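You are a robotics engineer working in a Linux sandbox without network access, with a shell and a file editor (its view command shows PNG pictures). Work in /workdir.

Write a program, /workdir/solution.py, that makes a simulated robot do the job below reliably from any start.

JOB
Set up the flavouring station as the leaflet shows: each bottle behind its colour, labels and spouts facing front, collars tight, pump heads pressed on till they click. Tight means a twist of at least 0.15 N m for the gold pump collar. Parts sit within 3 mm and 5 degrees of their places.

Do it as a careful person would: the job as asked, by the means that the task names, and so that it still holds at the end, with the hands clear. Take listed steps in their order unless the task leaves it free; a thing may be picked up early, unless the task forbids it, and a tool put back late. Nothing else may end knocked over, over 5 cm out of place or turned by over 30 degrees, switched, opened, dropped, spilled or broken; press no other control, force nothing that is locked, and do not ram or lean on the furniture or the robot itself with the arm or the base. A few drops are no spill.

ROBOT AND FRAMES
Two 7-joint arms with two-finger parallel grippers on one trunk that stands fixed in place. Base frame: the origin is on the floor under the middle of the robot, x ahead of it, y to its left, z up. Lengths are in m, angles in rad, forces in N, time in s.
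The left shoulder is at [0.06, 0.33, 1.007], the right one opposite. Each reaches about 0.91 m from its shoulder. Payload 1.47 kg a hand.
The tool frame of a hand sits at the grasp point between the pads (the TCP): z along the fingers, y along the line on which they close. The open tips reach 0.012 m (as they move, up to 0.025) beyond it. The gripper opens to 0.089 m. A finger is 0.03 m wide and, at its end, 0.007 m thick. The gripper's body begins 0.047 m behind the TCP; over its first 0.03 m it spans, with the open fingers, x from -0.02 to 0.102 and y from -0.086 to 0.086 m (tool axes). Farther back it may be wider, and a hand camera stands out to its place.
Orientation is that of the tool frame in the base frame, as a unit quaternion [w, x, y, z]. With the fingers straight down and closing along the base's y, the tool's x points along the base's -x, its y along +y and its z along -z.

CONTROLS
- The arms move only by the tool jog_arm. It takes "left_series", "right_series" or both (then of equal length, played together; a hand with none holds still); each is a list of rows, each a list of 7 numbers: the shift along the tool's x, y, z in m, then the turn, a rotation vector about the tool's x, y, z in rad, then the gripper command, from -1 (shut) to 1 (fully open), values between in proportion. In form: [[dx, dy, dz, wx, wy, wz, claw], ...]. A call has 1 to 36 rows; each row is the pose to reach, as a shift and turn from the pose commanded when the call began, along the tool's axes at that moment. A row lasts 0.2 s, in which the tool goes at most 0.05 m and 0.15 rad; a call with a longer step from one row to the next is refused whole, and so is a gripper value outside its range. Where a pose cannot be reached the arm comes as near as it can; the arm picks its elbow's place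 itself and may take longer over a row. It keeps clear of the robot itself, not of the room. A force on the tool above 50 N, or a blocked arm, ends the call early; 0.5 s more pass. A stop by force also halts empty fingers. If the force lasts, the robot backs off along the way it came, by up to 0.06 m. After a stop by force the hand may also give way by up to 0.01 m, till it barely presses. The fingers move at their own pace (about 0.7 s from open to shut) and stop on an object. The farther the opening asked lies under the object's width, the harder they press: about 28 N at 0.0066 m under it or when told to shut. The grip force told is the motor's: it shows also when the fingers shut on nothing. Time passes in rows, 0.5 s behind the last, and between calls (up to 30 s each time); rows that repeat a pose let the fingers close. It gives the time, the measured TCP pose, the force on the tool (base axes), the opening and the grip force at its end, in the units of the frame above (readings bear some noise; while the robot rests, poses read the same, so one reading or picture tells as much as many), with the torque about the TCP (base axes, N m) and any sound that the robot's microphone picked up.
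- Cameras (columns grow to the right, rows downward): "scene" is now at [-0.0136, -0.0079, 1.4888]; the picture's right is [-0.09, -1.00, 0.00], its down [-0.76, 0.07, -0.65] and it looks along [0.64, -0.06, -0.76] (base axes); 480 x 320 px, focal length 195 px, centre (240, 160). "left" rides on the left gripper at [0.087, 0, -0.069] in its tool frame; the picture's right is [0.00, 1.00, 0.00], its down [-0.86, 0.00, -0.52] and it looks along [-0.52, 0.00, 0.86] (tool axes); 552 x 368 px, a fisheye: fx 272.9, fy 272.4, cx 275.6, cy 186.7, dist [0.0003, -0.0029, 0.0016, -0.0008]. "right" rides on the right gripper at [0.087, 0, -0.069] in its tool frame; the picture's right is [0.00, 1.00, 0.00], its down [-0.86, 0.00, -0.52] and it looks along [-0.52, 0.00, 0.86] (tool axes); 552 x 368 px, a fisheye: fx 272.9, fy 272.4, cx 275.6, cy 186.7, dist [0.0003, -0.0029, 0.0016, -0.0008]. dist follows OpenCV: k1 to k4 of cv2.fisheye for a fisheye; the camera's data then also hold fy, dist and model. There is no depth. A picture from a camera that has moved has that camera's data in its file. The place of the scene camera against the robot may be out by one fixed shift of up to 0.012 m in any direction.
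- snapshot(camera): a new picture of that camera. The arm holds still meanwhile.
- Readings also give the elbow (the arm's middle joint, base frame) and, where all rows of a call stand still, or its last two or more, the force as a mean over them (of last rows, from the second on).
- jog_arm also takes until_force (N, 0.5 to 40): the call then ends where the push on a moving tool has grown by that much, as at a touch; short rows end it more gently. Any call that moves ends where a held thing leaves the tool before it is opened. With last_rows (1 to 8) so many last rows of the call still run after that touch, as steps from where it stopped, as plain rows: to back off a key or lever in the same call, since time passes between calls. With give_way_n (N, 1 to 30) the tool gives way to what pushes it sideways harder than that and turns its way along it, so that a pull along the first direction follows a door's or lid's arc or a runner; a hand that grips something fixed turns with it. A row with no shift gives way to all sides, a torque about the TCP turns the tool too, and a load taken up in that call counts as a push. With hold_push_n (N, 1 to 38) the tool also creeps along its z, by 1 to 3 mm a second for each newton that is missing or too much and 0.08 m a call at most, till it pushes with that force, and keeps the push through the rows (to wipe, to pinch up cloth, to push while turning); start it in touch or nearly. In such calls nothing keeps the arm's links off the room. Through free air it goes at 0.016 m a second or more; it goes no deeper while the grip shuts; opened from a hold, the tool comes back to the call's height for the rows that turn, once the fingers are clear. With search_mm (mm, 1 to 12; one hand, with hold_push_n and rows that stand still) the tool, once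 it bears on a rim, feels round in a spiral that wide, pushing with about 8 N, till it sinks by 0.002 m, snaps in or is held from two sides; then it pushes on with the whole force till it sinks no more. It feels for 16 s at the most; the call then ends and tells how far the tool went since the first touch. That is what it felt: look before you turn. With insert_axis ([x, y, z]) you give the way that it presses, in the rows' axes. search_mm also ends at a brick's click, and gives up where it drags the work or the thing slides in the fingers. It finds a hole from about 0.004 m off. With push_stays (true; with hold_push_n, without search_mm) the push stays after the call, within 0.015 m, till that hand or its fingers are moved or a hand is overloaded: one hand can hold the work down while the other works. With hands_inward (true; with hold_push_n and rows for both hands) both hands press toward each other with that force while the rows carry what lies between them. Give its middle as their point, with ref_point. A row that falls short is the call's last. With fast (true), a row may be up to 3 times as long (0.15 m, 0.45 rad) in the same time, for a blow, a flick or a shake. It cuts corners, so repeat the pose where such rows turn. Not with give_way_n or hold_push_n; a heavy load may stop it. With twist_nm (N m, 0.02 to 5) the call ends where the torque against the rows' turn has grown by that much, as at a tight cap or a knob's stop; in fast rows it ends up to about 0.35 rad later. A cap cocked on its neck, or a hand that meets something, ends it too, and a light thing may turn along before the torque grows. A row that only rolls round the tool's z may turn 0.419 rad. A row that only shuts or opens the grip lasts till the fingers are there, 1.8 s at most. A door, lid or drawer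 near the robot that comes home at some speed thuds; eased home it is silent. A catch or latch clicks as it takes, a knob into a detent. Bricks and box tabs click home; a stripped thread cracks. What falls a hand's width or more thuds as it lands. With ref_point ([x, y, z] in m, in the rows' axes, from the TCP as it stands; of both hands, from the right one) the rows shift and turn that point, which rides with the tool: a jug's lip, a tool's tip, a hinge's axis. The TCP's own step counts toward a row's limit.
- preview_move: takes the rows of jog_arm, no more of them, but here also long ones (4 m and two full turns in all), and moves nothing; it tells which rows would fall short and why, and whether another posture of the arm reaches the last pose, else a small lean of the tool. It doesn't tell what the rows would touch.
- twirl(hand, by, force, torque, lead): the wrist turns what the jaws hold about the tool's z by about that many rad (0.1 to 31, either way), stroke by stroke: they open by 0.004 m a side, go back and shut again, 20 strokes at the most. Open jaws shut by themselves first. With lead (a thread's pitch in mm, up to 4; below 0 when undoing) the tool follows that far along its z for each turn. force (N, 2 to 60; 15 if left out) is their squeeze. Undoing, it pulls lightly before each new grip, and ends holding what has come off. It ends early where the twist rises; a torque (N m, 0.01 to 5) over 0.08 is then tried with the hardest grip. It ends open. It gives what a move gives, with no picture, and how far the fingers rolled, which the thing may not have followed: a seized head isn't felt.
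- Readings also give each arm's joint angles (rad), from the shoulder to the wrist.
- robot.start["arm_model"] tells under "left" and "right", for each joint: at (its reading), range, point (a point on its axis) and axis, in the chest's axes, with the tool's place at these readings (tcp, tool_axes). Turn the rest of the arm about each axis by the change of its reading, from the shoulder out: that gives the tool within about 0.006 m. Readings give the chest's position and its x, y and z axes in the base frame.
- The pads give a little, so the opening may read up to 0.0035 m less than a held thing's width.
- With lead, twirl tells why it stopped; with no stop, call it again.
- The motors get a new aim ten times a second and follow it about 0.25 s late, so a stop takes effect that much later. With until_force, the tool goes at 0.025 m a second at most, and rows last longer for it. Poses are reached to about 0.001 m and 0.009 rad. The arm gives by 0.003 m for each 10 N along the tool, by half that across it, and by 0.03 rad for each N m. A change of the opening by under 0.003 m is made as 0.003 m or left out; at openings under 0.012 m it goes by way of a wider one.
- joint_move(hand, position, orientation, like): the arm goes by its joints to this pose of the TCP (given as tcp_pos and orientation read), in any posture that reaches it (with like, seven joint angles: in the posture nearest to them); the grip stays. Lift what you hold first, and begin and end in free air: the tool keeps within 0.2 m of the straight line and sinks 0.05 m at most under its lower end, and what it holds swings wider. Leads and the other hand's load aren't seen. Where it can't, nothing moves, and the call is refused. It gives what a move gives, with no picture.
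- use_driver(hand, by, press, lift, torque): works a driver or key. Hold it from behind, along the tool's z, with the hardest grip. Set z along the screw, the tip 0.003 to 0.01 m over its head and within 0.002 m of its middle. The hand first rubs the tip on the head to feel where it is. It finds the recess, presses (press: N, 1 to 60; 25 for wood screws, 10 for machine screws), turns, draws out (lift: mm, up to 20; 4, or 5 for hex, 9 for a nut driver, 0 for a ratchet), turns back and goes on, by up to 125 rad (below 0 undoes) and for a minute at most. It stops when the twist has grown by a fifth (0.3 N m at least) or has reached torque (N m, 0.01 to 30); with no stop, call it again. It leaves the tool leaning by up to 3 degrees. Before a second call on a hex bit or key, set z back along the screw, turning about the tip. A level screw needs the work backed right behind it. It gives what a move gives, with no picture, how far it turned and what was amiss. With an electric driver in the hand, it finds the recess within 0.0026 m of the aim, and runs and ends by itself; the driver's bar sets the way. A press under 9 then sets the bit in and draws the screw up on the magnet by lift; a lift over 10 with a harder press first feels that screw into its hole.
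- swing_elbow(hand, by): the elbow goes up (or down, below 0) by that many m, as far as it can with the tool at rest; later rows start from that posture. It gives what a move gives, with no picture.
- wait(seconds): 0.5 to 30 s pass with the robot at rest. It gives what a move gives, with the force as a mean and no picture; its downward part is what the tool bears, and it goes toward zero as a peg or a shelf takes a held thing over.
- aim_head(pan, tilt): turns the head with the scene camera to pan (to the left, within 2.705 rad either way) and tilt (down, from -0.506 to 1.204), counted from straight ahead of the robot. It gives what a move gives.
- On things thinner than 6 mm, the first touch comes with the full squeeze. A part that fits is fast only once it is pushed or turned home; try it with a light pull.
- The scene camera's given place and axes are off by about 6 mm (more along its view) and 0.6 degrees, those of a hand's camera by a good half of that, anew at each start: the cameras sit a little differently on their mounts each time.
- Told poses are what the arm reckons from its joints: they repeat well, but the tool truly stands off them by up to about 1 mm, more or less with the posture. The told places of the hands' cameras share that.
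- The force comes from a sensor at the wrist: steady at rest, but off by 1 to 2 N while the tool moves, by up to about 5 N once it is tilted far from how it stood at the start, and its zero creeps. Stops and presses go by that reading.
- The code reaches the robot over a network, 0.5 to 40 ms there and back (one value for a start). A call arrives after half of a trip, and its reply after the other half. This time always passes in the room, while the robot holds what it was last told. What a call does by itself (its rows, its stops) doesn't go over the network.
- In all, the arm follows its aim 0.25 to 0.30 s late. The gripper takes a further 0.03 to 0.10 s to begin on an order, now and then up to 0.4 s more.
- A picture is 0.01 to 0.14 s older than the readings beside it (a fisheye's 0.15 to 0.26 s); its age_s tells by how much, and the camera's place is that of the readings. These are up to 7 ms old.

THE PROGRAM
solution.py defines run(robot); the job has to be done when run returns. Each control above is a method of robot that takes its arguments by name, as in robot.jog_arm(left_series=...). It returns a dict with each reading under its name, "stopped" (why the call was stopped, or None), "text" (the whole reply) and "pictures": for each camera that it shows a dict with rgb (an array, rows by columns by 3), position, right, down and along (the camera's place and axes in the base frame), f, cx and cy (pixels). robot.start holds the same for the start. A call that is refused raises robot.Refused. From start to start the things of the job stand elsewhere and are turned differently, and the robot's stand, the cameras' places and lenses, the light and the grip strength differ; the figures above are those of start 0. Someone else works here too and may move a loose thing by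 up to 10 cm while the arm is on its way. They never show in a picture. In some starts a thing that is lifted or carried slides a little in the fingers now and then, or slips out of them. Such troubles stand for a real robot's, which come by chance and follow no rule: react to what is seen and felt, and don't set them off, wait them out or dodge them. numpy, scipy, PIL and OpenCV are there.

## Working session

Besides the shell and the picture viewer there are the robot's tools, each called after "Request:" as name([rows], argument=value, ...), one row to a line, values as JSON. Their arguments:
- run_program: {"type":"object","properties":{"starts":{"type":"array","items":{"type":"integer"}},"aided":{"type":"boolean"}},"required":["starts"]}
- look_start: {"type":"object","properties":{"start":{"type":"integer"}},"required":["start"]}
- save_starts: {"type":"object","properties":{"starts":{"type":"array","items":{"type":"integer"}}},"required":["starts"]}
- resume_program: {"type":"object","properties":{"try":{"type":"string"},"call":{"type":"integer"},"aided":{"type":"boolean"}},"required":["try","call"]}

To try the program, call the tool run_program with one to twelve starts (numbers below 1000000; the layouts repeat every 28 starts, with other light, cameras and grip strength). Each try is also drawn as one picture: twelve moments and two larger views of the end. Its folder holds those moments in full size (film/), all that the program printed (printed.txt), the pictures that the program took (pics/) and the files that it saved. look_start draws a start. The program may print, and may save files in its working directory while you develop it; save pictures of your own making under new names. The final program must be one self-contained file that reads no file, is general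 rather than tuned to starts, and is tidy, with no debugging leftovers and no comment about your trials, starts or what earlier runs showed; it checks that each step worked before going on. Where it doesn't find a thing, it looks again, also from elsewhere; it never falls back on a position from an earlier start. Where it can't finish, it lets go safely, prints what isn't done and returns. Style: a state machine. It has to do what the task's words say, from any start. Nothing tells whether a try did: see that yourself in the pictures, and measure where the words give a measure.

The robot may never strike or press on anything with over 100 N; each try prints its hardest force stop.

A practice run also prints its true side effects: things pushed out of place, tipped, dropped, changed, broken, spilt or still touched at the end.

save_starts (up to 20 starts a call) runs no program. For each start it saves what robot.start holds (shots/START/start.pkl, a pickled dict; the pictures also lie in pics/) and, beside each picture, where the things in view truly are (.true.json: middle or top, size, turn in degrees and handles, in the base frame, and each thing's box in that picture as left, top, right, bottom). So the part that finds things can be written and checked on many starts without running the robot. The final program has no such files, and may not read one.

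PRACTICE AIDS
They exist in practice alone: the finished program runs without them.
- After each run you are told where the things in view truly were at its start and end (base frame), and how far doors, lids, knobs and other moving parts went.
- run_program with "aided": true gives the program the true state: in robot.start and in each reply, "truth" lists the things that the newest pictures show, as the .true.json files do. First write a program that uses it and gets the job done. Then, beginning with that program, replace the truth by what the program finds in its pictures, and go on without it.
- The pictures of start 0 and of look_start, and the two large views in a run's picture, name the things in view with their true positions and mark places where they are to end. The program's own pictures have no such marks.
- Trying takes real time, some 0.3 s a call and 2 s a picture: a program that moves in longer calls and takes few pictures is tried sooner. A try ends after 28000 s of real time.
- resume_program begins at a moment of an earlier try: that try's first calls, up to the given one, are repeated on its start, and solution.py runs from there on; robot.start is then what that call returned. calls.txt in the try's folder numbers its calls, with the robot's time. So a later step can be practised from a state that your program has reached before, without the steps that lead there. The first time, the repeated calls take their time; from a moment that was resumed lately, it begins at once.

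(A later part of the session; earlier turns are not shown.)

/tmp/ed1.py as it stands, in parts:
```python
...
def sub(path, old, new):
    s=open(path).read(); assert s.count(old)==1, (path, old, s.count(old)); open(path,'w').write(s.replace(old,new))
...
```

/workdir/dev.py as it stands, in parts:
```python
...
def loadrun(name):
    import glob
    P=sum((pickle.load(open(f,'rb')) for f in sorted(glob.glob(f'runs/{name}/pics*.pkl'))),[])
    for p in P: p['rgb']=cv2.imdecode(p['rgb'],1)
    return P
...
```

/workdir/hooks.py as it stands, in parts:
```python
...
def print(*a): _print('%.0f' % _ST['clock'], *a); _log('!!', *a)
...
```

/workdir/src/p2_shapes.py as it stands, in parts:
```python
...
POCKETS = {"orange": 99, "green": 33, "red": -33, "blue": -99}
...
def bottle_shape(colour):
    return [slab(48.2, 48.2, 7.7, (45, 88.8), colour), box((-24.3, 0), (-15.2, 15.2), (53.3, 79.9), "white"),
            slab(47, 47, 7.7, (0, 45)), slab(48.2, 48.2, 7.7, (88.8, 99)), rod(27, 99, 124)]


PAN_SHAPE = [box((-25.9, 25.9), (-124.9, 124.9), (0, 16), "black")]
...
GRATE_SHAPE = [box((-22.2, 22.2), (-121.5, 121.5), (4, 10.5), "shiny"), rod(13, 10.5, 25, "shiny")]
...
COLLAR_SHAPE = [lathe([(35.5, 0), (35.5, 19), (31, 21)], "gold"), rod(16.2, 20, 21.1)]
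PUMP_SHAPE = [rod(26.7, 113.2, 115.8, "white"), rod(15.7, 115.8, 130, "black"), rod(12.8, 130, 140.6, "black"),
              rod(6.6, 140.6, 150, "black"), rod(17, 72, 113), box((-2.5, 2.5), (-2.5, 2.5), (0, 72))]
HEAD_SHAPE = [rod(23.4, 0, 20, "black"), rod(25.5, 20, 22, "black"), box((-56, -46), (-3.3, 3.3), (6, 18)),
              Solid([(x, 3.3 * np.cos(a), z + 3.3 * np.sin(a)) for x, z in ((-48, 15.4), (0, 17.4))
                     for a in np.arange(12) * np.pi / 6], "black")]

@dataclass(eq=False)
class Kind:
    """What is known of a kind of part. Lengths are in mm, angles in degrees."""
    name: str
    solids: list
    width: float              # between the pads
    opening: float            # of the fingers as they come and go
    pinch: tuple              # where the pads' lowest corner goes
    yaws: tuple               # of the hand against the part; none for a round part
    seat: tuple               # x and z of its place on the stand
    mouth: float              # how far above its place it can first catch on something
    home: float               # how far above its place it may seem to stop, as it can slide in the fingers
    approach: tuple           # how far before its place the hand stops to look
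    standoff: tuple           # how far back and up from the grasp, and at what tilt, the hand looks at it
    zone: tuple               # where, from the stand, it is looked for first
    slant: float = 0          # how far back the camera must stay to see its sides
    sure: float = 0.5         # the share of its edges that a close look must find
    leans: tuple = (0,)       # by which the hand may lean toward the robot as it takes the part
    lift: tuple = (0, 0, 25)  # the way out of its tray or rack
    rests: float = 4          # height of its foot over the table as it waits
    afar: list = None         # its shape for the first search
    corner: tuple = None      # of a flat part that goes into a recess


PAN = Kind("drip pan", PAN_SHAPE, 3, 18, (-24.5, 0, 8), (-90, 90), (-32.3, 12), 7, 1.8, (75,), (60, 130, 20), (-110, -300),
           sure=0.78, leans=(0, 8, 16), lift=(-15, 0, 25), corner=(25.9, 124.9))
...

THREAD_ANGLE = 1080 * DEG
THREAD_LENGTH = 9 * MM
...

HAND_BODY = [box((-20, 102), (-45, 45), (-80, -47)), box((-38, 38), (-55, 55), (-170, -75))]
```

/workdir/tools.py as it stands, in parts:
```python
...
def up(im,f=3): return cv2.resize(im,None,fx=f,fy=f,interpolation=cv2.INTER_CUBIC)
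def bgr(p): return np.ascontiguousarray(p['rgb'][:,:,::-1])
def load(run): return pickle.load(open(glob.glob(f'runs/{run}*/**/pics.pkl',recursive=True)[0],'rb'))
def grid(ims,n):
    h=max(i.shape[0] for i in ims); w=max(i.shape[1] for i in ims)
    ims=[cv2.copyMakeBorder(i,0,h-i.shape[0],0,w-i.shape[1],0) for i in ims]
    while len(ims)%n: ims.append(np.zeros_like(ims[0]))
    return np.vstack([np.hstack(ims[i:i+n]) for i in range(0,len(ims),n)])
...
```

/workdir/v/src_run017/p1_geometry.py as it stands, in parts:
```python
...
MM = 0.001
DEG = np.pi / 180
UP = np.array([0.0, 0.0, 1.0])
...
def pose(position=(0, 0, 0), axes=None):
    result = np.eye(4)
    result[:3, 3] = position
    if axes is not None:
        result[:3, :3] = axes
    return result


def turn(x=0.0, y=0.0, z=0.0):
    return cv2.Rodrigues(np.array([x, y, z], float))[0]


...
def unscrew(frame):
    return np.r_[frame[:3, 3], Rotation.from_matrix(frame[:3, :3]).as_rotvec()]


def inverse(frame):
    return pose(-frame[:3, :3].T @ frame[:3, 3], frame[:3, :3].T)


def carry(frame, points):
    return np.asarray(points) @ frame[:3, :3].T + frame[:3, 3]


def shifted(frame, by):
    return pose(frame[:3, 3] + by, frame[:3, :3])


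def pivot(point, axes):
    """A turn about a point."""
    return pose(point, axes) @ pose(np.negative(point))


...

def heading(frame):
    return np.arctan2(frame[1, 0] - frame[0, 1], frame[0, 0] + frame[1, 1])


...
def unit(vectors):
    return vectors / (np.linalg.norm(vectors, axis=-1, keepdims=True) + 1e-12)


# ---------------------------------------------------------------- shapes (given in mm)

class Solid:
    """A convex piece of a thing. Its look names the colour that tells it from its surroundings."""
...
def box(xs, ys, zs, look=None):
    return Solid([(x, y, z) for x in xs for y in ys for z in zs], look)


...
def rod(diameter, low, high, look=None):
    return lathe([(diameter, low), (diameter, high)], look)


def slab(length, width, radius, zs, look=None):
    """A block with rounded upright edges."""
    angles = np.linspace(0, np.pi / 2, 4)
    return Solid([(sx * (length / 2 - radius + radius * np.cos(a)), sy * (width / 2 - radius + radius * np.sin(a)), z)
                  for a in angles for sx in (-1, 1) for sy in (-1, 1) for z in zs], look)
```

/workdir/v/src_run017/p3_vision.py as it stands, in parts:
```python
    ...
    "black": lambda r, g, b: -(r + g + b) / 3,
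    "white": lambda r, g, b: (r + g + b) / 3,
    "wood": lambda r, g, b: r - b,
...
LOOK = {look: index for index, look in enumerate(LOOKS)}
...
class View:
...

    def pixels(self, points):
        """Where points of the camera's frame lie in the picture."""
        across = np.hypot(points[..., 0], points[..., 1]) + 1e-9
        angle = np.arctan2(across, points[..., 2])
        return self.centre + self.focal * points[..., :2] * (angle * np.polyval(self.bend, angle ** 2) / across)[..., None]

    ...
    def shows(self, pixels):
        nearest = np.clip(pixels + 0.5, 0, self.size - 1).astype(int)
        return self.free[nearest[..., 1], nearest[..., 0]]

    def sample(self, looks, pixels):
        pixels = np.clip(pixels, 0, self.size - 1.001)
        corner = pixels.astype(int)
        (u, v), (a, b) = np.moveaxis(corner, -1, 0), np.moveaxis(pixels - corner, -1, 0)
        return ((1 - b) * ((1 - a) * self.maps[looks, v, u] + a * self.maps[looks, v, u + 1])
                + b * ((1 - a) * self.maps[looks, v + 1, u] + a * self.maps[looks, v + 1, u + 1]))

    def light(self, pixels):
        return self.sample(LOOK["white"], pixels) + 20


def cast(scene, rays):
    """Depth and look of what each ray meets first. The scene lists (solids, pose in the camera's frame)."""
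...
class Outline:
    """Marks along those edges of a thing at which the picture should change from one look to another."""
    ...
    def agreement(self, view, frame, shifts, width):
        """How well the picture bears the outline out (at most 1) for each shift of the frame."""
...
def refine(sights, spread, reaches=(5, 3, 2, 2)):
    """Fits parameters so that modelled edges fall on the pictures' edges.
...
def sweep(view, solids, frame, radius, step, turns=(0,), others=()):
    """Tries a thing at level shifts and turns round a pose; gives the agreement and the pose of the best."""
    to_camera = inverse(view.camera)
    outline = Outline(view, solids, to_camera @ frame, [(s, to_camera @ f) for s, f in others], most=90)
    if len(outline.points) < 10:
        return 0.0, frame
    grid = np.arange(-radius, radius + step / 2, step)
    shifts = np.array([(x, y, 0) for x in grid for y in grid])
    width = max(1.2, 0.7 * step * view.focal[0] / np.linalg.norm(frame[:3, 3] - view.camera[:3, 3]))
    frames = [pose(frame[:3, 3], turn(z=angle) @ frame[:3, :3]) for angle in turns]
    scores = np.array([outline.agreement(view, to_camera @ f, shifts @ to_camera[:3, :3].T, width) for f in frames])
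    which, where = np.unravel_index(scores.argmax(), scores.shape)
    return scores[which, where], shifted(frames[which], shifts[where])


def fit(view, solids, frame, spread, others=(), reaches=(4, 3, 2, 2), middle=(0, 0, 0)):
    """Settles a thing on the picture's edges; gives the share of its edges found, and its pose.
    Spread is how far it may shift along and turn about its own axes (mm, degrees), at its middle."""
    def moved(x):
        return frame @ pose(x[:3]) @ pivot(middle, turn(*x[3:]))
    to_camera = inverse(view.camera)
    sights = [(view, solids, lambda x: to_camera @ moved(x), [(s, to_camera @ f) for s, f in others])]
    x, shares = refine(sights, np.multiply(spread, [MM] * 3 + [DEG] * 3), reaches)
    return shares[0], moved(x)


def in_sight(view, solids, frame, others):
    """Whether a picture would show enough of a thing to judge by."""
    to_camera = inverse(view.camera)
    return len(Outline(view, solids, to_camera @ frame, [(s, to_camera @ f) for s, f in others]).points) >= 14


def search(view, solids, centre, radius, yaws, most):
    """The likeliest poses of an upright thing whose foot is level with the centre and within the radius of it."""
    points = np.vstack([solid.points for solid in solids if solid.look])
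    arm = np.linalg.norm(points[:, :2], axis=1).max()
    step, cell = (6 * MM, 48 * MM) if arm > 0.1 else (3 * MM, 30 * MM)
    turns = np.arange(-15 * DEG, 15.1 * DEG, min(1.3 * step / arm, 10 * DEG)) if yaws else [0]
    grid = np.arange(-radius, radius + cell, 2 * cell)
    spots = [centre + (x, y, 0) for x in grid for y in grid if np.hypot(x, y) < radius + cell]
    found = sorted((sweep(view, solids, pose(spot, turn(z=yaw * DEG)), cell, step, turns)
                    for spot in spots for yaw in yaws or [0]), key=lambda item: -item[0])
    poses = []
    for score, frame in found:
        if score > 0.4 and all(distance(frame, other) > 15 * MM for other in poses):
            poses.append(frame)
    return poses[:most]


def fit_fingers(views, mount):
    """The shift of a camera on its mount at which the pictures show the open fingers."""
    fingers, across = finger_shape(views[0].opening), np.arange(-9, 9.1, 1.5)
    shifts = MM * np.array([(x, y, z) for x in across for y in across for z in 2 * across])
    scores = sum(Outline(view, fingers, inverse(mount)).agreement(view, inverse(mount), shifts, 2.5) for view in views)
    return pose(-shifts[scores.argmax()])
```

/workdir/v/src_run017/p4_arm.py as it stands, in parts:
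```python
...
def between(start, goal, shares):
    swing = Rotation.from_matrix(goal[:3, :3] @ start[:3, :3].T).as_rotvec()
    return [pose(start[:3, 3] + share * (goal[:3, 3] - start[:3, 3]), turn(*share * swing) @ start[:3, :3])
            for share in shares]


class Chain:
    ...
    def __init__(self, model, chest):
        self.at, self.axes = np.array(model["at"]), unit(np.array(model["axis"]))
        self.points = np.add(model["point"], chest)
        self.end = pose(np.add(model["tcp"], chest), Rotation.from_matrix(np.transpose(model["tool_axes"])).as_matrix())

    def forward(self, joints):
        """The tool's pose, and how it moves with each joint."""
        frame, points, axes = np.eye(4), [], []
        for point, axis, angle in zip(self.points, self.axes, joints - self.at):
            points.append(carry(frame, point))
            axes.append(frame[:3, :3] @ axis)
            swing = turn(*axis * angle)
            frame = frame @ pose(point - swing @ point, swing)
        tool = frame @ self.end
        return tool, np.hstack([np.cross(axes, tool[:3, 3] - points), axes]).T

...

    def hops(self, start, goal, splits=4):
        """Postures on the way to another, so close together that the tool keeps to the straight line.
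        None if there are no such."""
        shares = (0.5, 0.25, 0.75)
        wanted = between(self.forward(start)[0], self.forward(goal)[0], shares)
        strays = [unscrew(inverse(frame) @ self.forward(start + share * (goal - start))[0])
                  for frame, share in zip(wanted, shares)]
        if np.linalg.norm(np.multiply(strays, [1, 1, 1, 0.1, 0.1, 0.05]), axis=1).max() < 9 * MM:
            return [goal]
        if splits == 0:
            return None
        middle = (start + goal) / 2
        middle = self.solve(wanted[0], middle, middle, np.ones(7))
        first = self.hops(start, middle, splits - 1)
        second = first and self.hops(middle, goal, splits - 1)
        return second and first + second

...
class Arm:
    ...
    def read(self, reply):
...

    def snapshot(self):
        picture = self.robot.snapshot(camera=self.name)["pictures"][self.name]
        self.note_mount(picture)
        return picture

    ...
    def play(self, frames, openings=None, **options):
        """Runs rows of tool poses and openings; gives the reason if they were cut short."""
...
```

View /workdir/start0/pics/000_scene.png

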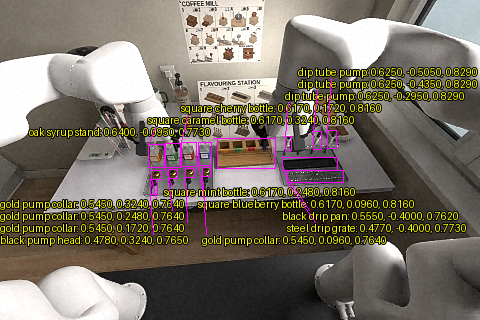

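```bash
cd /workdir && cat > /tmp/s1.py <<'E'
from dev import *
P=loadrun('017_start12')
tags=[(i,p['tag'],p['part'] and p['part'][0]) for i,p in enumerate(P)]
def first(tag,name,k=0): return [i for i,t,n in tags if t==tag and n and name in n][k]
idx=[first('locate','bottle',1),first('locate','pump',2),first('locate','collar'),first('verify','pump',1)]
print(idx)
cv2.imwrite('v/a.png',grid([up(bgr(P[i]),1.3) for i in idx],2))
E
PYTHONPATH=. python3 /tmp/s1.py; cat tools.py | head -30; python3 -c "
import pickle;s=pickle.load(open('shots/0/start.pkl','rb'));print(s['arm_model']['left']['range'])"
```

```text
import json,glob,pickle,numpy as np,cv2
def truth(s):
    out={}
    for c in ('scene','left','right'):
        for t in json.load(open(f'shots/{s}/pics/000_{c}.true.json'))['things']:
            out[(t['name'],tuple(t['centre']))]=t
    return list(out.values())
def up(im,f=3): return cv2.resize(im,None,fx=f,fy=f,interpolation=cv2.INTER_CUBIC)
def bgr(p): return np.ascontiguousarray(p['rgb'][:,:,::-1])
def load(run): return pickle.load(open(glob.glob(f'runs/{run}*/**/pics.pkl',recursive=True)[0],'rb'))
def grid(ims,n):
    h=max(i.shape[0] for i in ims); w=max(i.shape[1] for i in ims)
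    ims=[cv2.copyMakeBorder(i,0,h-i.shape[0],0,w-i.shape[1],0) for i in ims]
    while len(ims)%n: ims.append(np.zeros_like(ims[0]))
    return np.vstack([np.hstack(ims[i:i+n]) for i in range(0,len(ims),n)])
def proj(p,X):
    Rc=np.array([p['right'],p['down'],p['along']]); c=(np.asarray(X,float)-p['position'])@Rc.T
    if p.get('model')=='fisheye':
        r=np.hypot(c[...,0],c[...,1])+1e-12; t=np.arctan2(r,c[...,2]); k=p['dist']; t2=t*t
        td=t*(1+t2*(k[0]+t2*(k[1]+t2*(k[2]+t2*k[3]))))
        return np.stack([p['cx']+p['f']*td*c[...,0]/r,p['cy']+p['fy']*td*c[...,1]/r],-1)
    return np.stack([p['cx']+p['f']*c[...,0]/c[...,2],p['cy']+p['f']*c[...,1]/c[...,2]],-1)
def ortho(p,O,U,V,ur,vr,s=4,gamma=1,tick=10):
    "plane O+u*U+v*V; ur, vr in mm; u right, v up"
    u=np.arange(ur[0],ur[1],1/s); v=np.arange(vr[1],vr[0],-1/s)
    X=np.array(O)+1e-3*(u[None,:,None]*np.array(U)+v[:,None,None]*np.array(V))
    q=proj(p,X).astype(np.float32); im=cv2.remap(bgr(p),q[...,0],q[...,1],cv2.INTER_CUBIC)
    if gamma!=1: im=(255*(im/255.)**gamma).astype(np.uint8)
    for a in range(int(np.ceil(ur[0]/tick))*tick,ur[1],tick):
        x=int(round((a-ur[0])*s)); cv2.line(im,(x,0),(x,8),(0,255,255)); 
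[[-3.05433, 3.05433], [-2.02458, 2.05949], [-3.05433, 3.05433], [-0.05236, 3.15905], [-3.05433, 3.05433], [-1.65806, 3.10669], [-3.05433, 3.05433]]Traceback (most recent call last):
  File "/tmp/s1.py", line 1, in <module>
    from dev import *
  File "/workdir/dev.py", line 1, in <module>
    from tools import *
  File "/workdir/tools.py", line 1, in <module>
    import json,glob,pickle,numpy as np,cv2
ModuleNotFoundError: No module named 'cv2'
```

View /workdir/v/a.png

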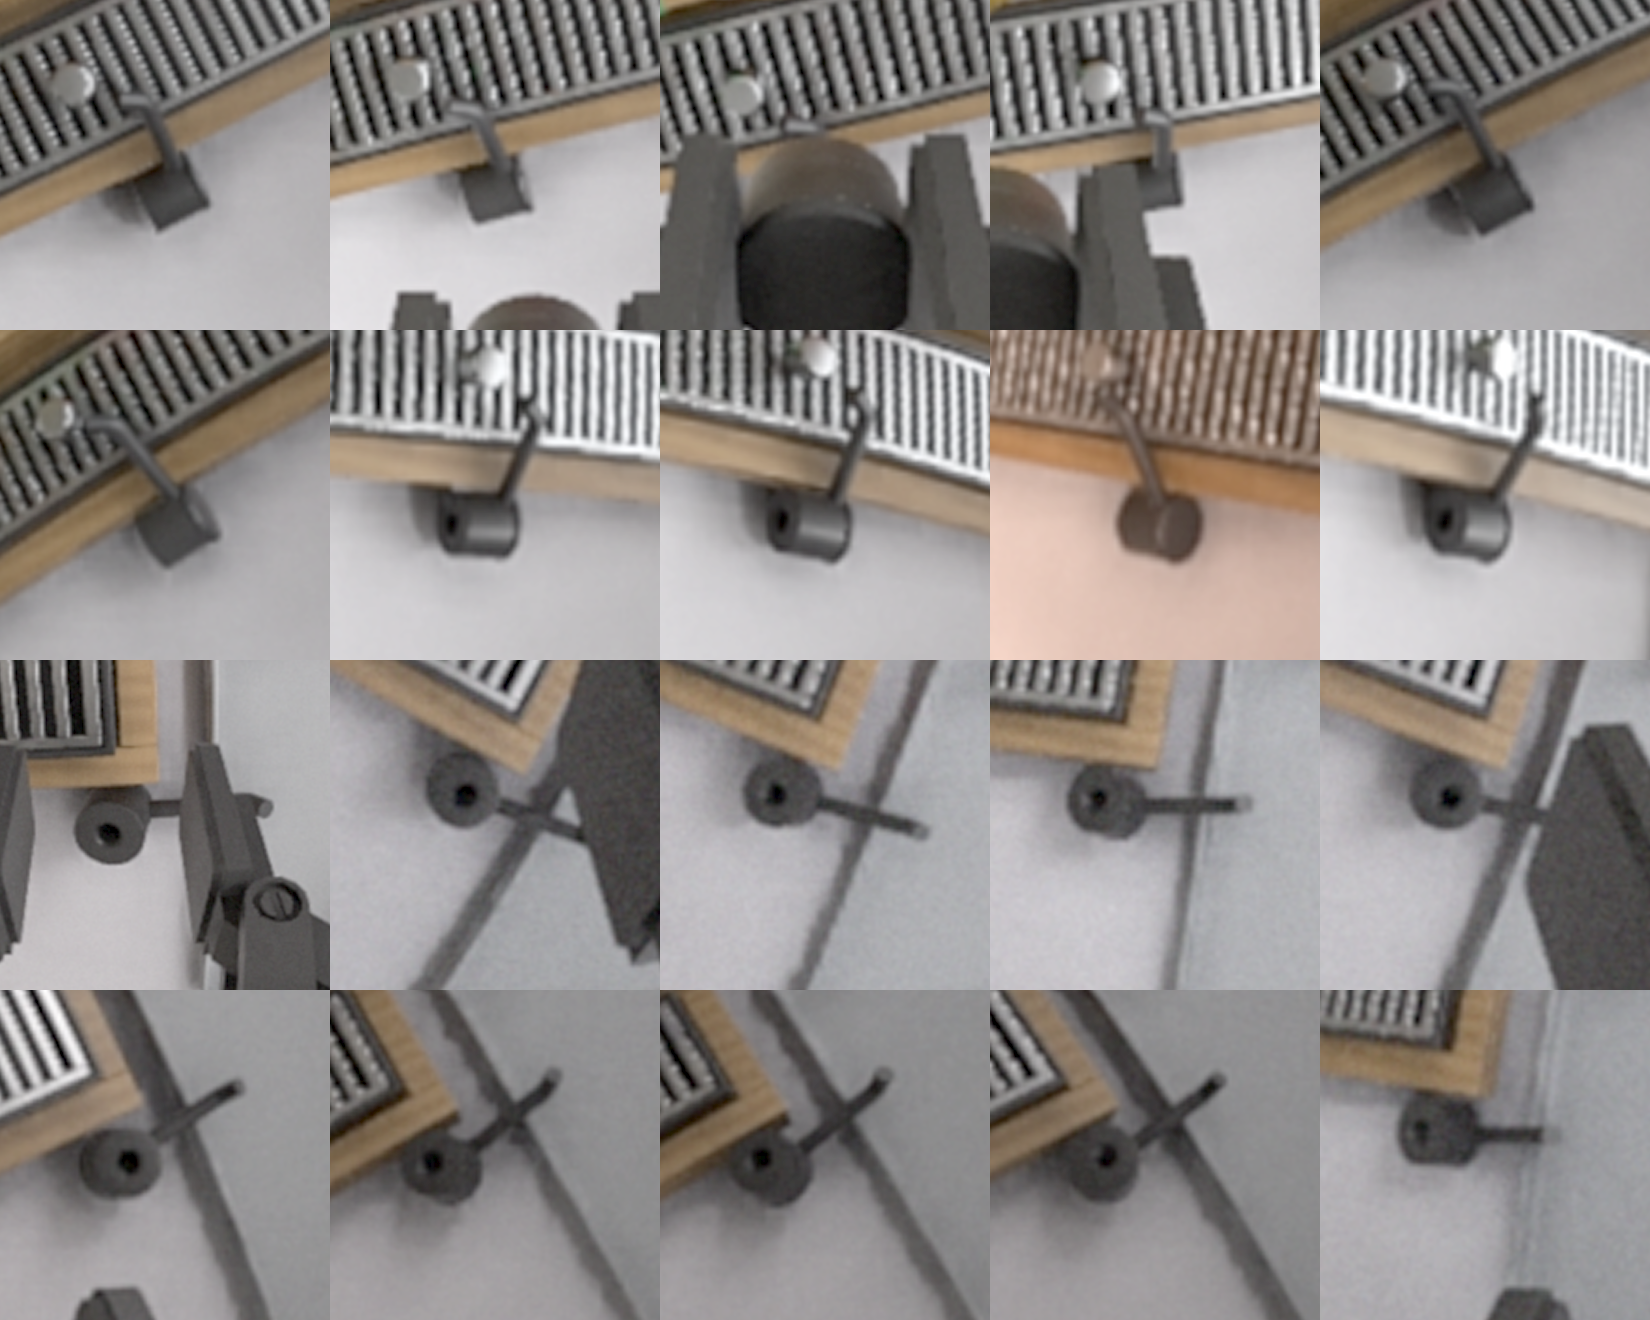

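```bash
cd /workdir && cp /tmp/s1.py s1.py && python3 s1.py
```

```text
[26, 51, 62, 50]
```

View /workdir/v/a.png

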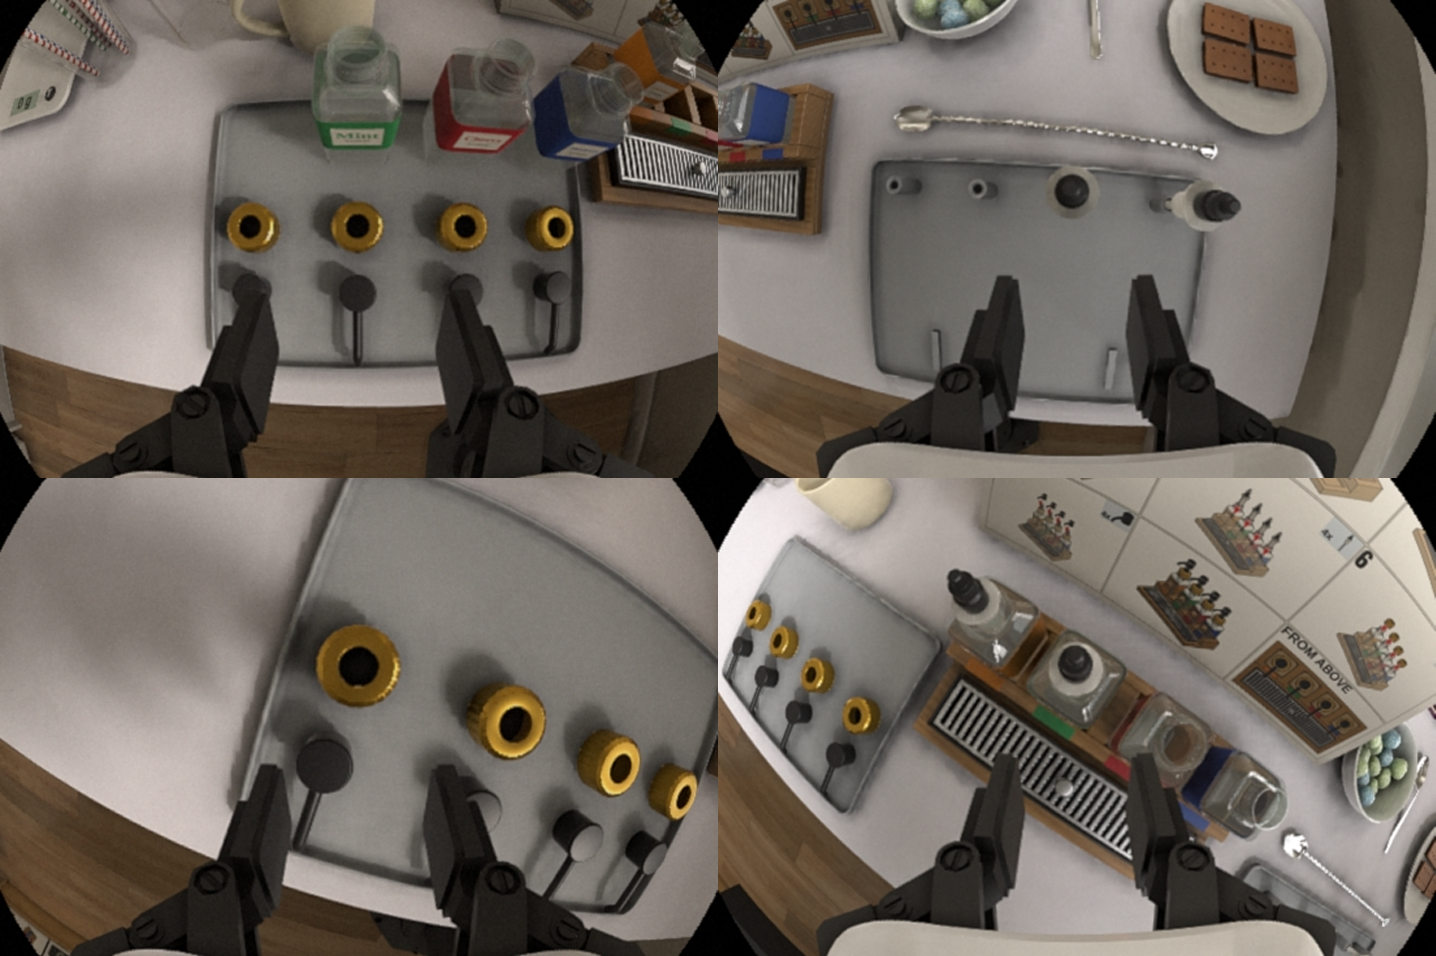

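```bash
cd /workdir && cat > e1.py <<'E'
exec(open('/tmp/ed1.py').read())
g='src/p1_geometry.py'
sub(g,'''# ---------------------------------------------------------------- shapes (given in mm)
''','''def all_sides(count):
    """Directions spread evenly over the sphere."""
    heights, angles = 1 - (2 * np.arange(count) + 1) / count, np.arange(count) * np.pi * (3 - 5 ** 0.5)
    return np.c_[np.sqrt(1 - heights ** 2) * np.cos(angles), np.sqrt(1 - heights ** 2) * np.sin(angles), heights]


def swing(start, goal):
    """The shortest turn that takes one direction to another."""
    return turn(*unit(np.cross(start, goal)) * np.arccos(np.clip(np.dot(start, goal), -1, 1)))


def lattice(xs, ys, zs):
    return np.stack(np.meshgrid(xs, ys, zs), axis=-1).reshape(-1, 3)


# ---------------------------------------------------------------- shapes (given in mm)
''')
sub(g,'''def slab(length''','''def pipe(diameter, start, end, look=None):
    ring = carry(pose(axes=swing(UP, unit(np.subtract(end, start)))), [turn(z=a * DEG)[0] for a in range(0, 360, 30)])
    return Solid(np.vstack([ring * diameter / 2 + point for point in (start, end)]), look)


def slab(length''')
sub(g,'''def heading(frame):
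    return np.arctan2(frame[1, 0] - frame[0, 1], frame[0, 0] + frame[1, 1])
''','''def angle_between(a, b):
    return np.linalg.norm(unscrew(inverse(a) @ b)[3:])


def heading(frame):
    return np.arctan2(frame[1, 0] - frame[0, 1], frame[0, 0] + frame[1, 1])
''')
s='src/p2_shapes.py'
between(s,'HEAD_SHAPE = ','@dataclass','''HEAD_SHAPE = [rod(23.4, 0, 20, "black"), rod(25.5, 20, 22, "black"), rod(7, -0.1, 1, "pit"),
              pipe(6.6, (0, 0, 17.4), (-46.5, 0, 15.5), "black"), pipe(6, (-45, 0, 15.5), (-52.5, 0, 6.5), "black")]


def diameters(height, width):
    return [(turn(z=angle * DEG)[0], (0, 0, height), width) for angle in range(0, 180, 15)]


# Where the pads can close on a part, however it lies: the line between them, its middle and its length.
PAN_CLASPS = [((1, 0, 0), (x, 0, 16), 3) for x in (-24.5, 24.5)] + [((1, 0, 0), (0, 0, 8), 52)]
GRATE_CLASPS = diameters(23, 14) + [((1, 0, 0), (0, 0, 5), 44)]
BOTTLE_CLASPS = [(axis, (0, 0, 82), 48) for axis in ((1, 0, 0), (0, 1, 0))]
PUMP_CLASPS = diameters(126, 16) + diameters(92, 17)
COLLAR_CLASPS = diameters(11, 35.5) + [((0, 0, 1), (0, 0, 10.5), 21)]
HEAD_CLASPS = [((0, 1, 0), (0, 0, 11), 24), ((0, 0, 1), (0, 0, 11), 22), ((1, 0, 0), (-21.5, 0, 10), 67)]


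''')
sub(s,'''    solids: list
    width: float ''','''    solids: list
    clasps: list
    patch: tuple              # the look, radius and height of the piece that shows it from afar, however it lies
    width: float ''')
between(s,'PAN = Kind','THREAD_ANGLE','''PAN = Kind("drip pan", PAN_SHAPE, PAN_CLASPS, ("black", 26, 8), 3, 18, (-24.5, 0, 8), (-90, 90), (-32.3, 12), 7, 1.8, (75,),
           (60, 130, 20), (-110, -300), sure=0.78, leans=(0, 8, 16), lift=(-15, 0, 25), corner=(25.9, 124.9))
GRATE = Kind("grate", GRATE_SHAPE, GRATE_CLASPS, ("ribbed", 22, 8), 14, 34, (0, 0, 13), tuple(range(-45, 46, 5)), (-32.3, 16),
             12, 3, (62,), (50, 75, 20), (-200, -270), rests=11, afar=[box((-22, 22), (-121, 121), (4, 10.5), "ribbed")],
             corner=(22, 121))
BOTTLES = {colour: Kind(f"{colour} bottle", bottle_shape(colour), BOTTLE_CLASPS, (colour, 26, 67), 48, 57, (0, 0, 76), (0,),
                        (38, 12), 34, 28, (60,), (120, 65, 35), (-60, 300), slant=120, sure=0.6) for colour in POCKETS}
PUMP = Kind("pump", PUMP_SHAPE, PUMP_CLASPS, ("black", 10, 128), 16, 40, (0, 0, 118.5), (), (38, 24), 112, 24, (60,),
            (45, 50, 25), (-30, -300), lift=(0, 0, 60))
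COLLAR = Kind("collar", COLLAR_SHAPE, COLLAR_CLASPS, ("gold", 17, 10), 35, 48, (0, 0, 8.5), (), (38, 131), 43, 19, (100, 40),
              (45, 50, 20), (-140, 300))
HEAD = Kind("head", HEAD_SHAPE, HEAD_CLASPS, ("black", 13, 11), 24, 38, (0, 0, 4), tuple(range(-15, 16, 5)), (38, 171), 3, 19,
            (100, 40), (60, 50, 20), (-170, 300))

''')
sub(s,'''HAND_BODY = [box((-20, 102), (-45, 45), (-80, -47)), box((-38, 38), (-55, 55), (-170, -75))]''',
'''HAND_BODY = [box((-20, 102), (-45, 45), (-80, -47)), box((-38, 38), (-55, 55), (-170, -75)),
             box((-48, 48), (-48, 48), (-290, -170))]''')
v='src/p3_vision.py'
sub(v,'''    "white": lambda''','''    "pit": lambda r, g, b: -(r + g + b) / 1.5,
    "white": lambda''')
sub(v,'''def fit(view, solids''','''def fit(views, solids''')
between(v,'''    """Settles a thing on the picture's edges''','def in_sight','''    """Settles a thing on the pictures' edges; gives the share of its edges found, and its pose.
    Spread is how far it may shift along and turn about its own axes (mm, degrees), at its middle."""
    def moved(x):
        return frame @ pose(x[:3]) @ pivot(middle, turn(*x[3:]))
    sights = [(view, solids, lambda x, view=view: inverse(view.camera) @ moved(x), view.relative(others)) for view in views]
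    x, shares = refine(sights, np.multiply(spread, [MM] * 3 + [DEG] * 3), reaches)
    return np.mean(shares), moved(x)


''')
between(v,'def in_sight','def search','''def in_sight(view, solids, frame, others):
    """Whether a picture would show enough of a thing to judge by."""
    return len(Outline(view, solids, inverse(view.camera) @ frame, view.relative(others)).points) >= 14


''')
sub(v,'''to_camera @ frame, [(s, to_camera @ f) for s, f in others], most=90)''','''to_camera @ frame, view.relative(others), most=90)''')
sub(v,'''    def pixels(self, points):''','''    def relative(self, scene):
        """A list of solids and their poses in the camera's frame."""
        return [(solids, inverse(self.camera) @ frame) for solids, frame in scene]

    def pixels(self, points):''')
sub(v,'''    shifts = np.array([(x, y, 0) for x in grid for y in grid])
''','''    shifts = lattice(grid, grid, [0])
''')
sub(v,'''    shifts = MM * np.array([(x, y, z) for x in across for y in across for z in 2 * across])
''','''    shifts = MM * lattice(across, across, 2 * across)
''')
sub(v,'''def fit_fingers(''','''def patchiness(view, kind, points):
    """How clearly (at most 1) a picture shows a round patch of a kind's look and size at each point."""
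    look, radius, _ = kind.patch
    local = carry(inverse(view.camera), points)
    pixels, sizes = view.pixels(local)[:, None], radius * MM * view.focal[0] / np.linalg.norm(local, axis=1)
    rings = sizes[:, None, None] * [turn(z=angle * DEG)[0, :2] for angle in range(0, 360, 30)]
    inner, outer = (view.sample(LOOK[look], pixels + share * rings) for share in (0.7, 1.5))
    return np.tanh((inner - outer) / view.light(pixels + 1.5 * rings) / 0.3).mean(1) * view.shows(pixels[:, 0])


def find_patches(views, kind, points, known, most):
    """The points at which all pictures show a patch of a kind that none of the known things accounts for."""
    scores = np.ones(len(points))
    for view in views:
        scores = np.minimum(scores, patchiness(view, kind, points))
        points, scores = points[scores > 0.3], scores[scores > 0.3]
    for view in views:
        local = carry(inverse(view.camera), points)
        depths = cast(view.relative(known), unit(local))[0]
        alike = cast(view.relative([thing for thing in known if thing[0] is kind.solids]), unit(local))[0]
        scores[(depths < np.linalg.norm(local, axis=1)) | np.isfinite(alike)] = 0
    found = []
    while len(found) < most and scores.max(initial=0) > 0:
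        found.append(points[scores.argmax()])
        scores[np.linalg.norm(points - found[-1], axis=1) < 2.5 * kind.patch[1] * MM] = 0
    return found


def attitudes(kind):
    """Turns that cover the ways in which a part can lie."""
    if kind.corner:
        return [turn(z=yaw * DEG) @ turn(x=roll * DEG) @ turn(y=pitch * DEG)
                for yaw in range(-90, 90, 3) for roll in (-5, 0, 5) for pitch in (-20, 0, 20, 180)]
    return [swing(UP, axis) @ turn(z=spin * DEG) for axis in all_sides(80) for spin in (range(0, 360, 20) if kind.yaws else [0])]


def find_pose(views, kind, point, others):
    """How sure it is that a part lies with its patch near a point, in whatever way, and its pose."""
    middle = kind.patch[2] * MM * UP
    shifts = lattice(*[np.array([-1, 0, 1]) * 0.2 * kind.patch[1] * MM] * 3)
    guesses = []
    for axes in attitudes(kind):
        frame, scores = pose(point - axes @ middle, axes), 0
        for view in views:
            to_camera = inverse(view.camera)
            outline = Outline(view, kind.afar or kind.solids, to_camera @ frame, most=50)
            scores += outline.agreement(view, to_camera @ frame, shifts @ to_camera[:3, :3].T, 3)
        guesses.append((scores.max(), shifted(frame, shifts[scores.argmax()])))
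    spread = (4, 4, 4, 12, 12, 12 if kind.yaws else 0.01)
    return max((fit(views, kind.solids, frame, spread, others, (7, 5, 3, 2, 2), middle)
                for _, frame in sorted(guesses, key=by_first)[-16:]), key=by_first)


def fit_fingers(''')
a='src/p4_arm.py'
sub(a,'''    swing = Rotation.from_matrix(goal[:3, :3] @ start[:3, :3].T).as_rotvec()
    return [pose(start[:3, 3] + share * (goal[:3, 3] - start[:3, 3]), turn(*share * swing) @ start[:3, :3])''','''    whole = Rotation.from_matrix(goal[:3, :3] @ start[:3, :3].T).as_rotvec()
    return [pose(start[:3, 3] + share * (goal[:3, 3] - start[:3, 3]), turn(*share * whole) @ start[:3, :3])''')
sub(a,'''            swing = turn(*axis * angle)
            frame = frame @ pose(point - swing @ point, swing)
''','''            bend = turn(*axis * angle)
            frame = frame @ pose(point - bend @ point, bend)
''')
sub(a,'''        self.points = np.add(model["point"], chest)
''','''        self.points, self.ranges = np.add(model["point"], chest), np.array(model["range"])
''')
sub(a,'''    def hops(self''','''    def leeway(self, joints):
        """The least angle that a joint has left to turn."""
        return min((joints - self.ranges[:, 0]).min(), (self.ranges[:, 1] - joints).min())

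    def hops(self''')
sub(a,'''    def snapshot(self):
''','''    def snapshot(self):
        """Rests a moment first, as a picture is older than the pose told with it."""
        self.play([self.aim])
''')
E
python3 e1.py && grep -n "swing" src/p5_plan.py
```

```text
31:    options = [(swing, pivot(point, turn(*plain[:3, 1] * swing * DEG)) @ plain) for swing in (0, 7, 14, 21, -7, -14, -21)]
```

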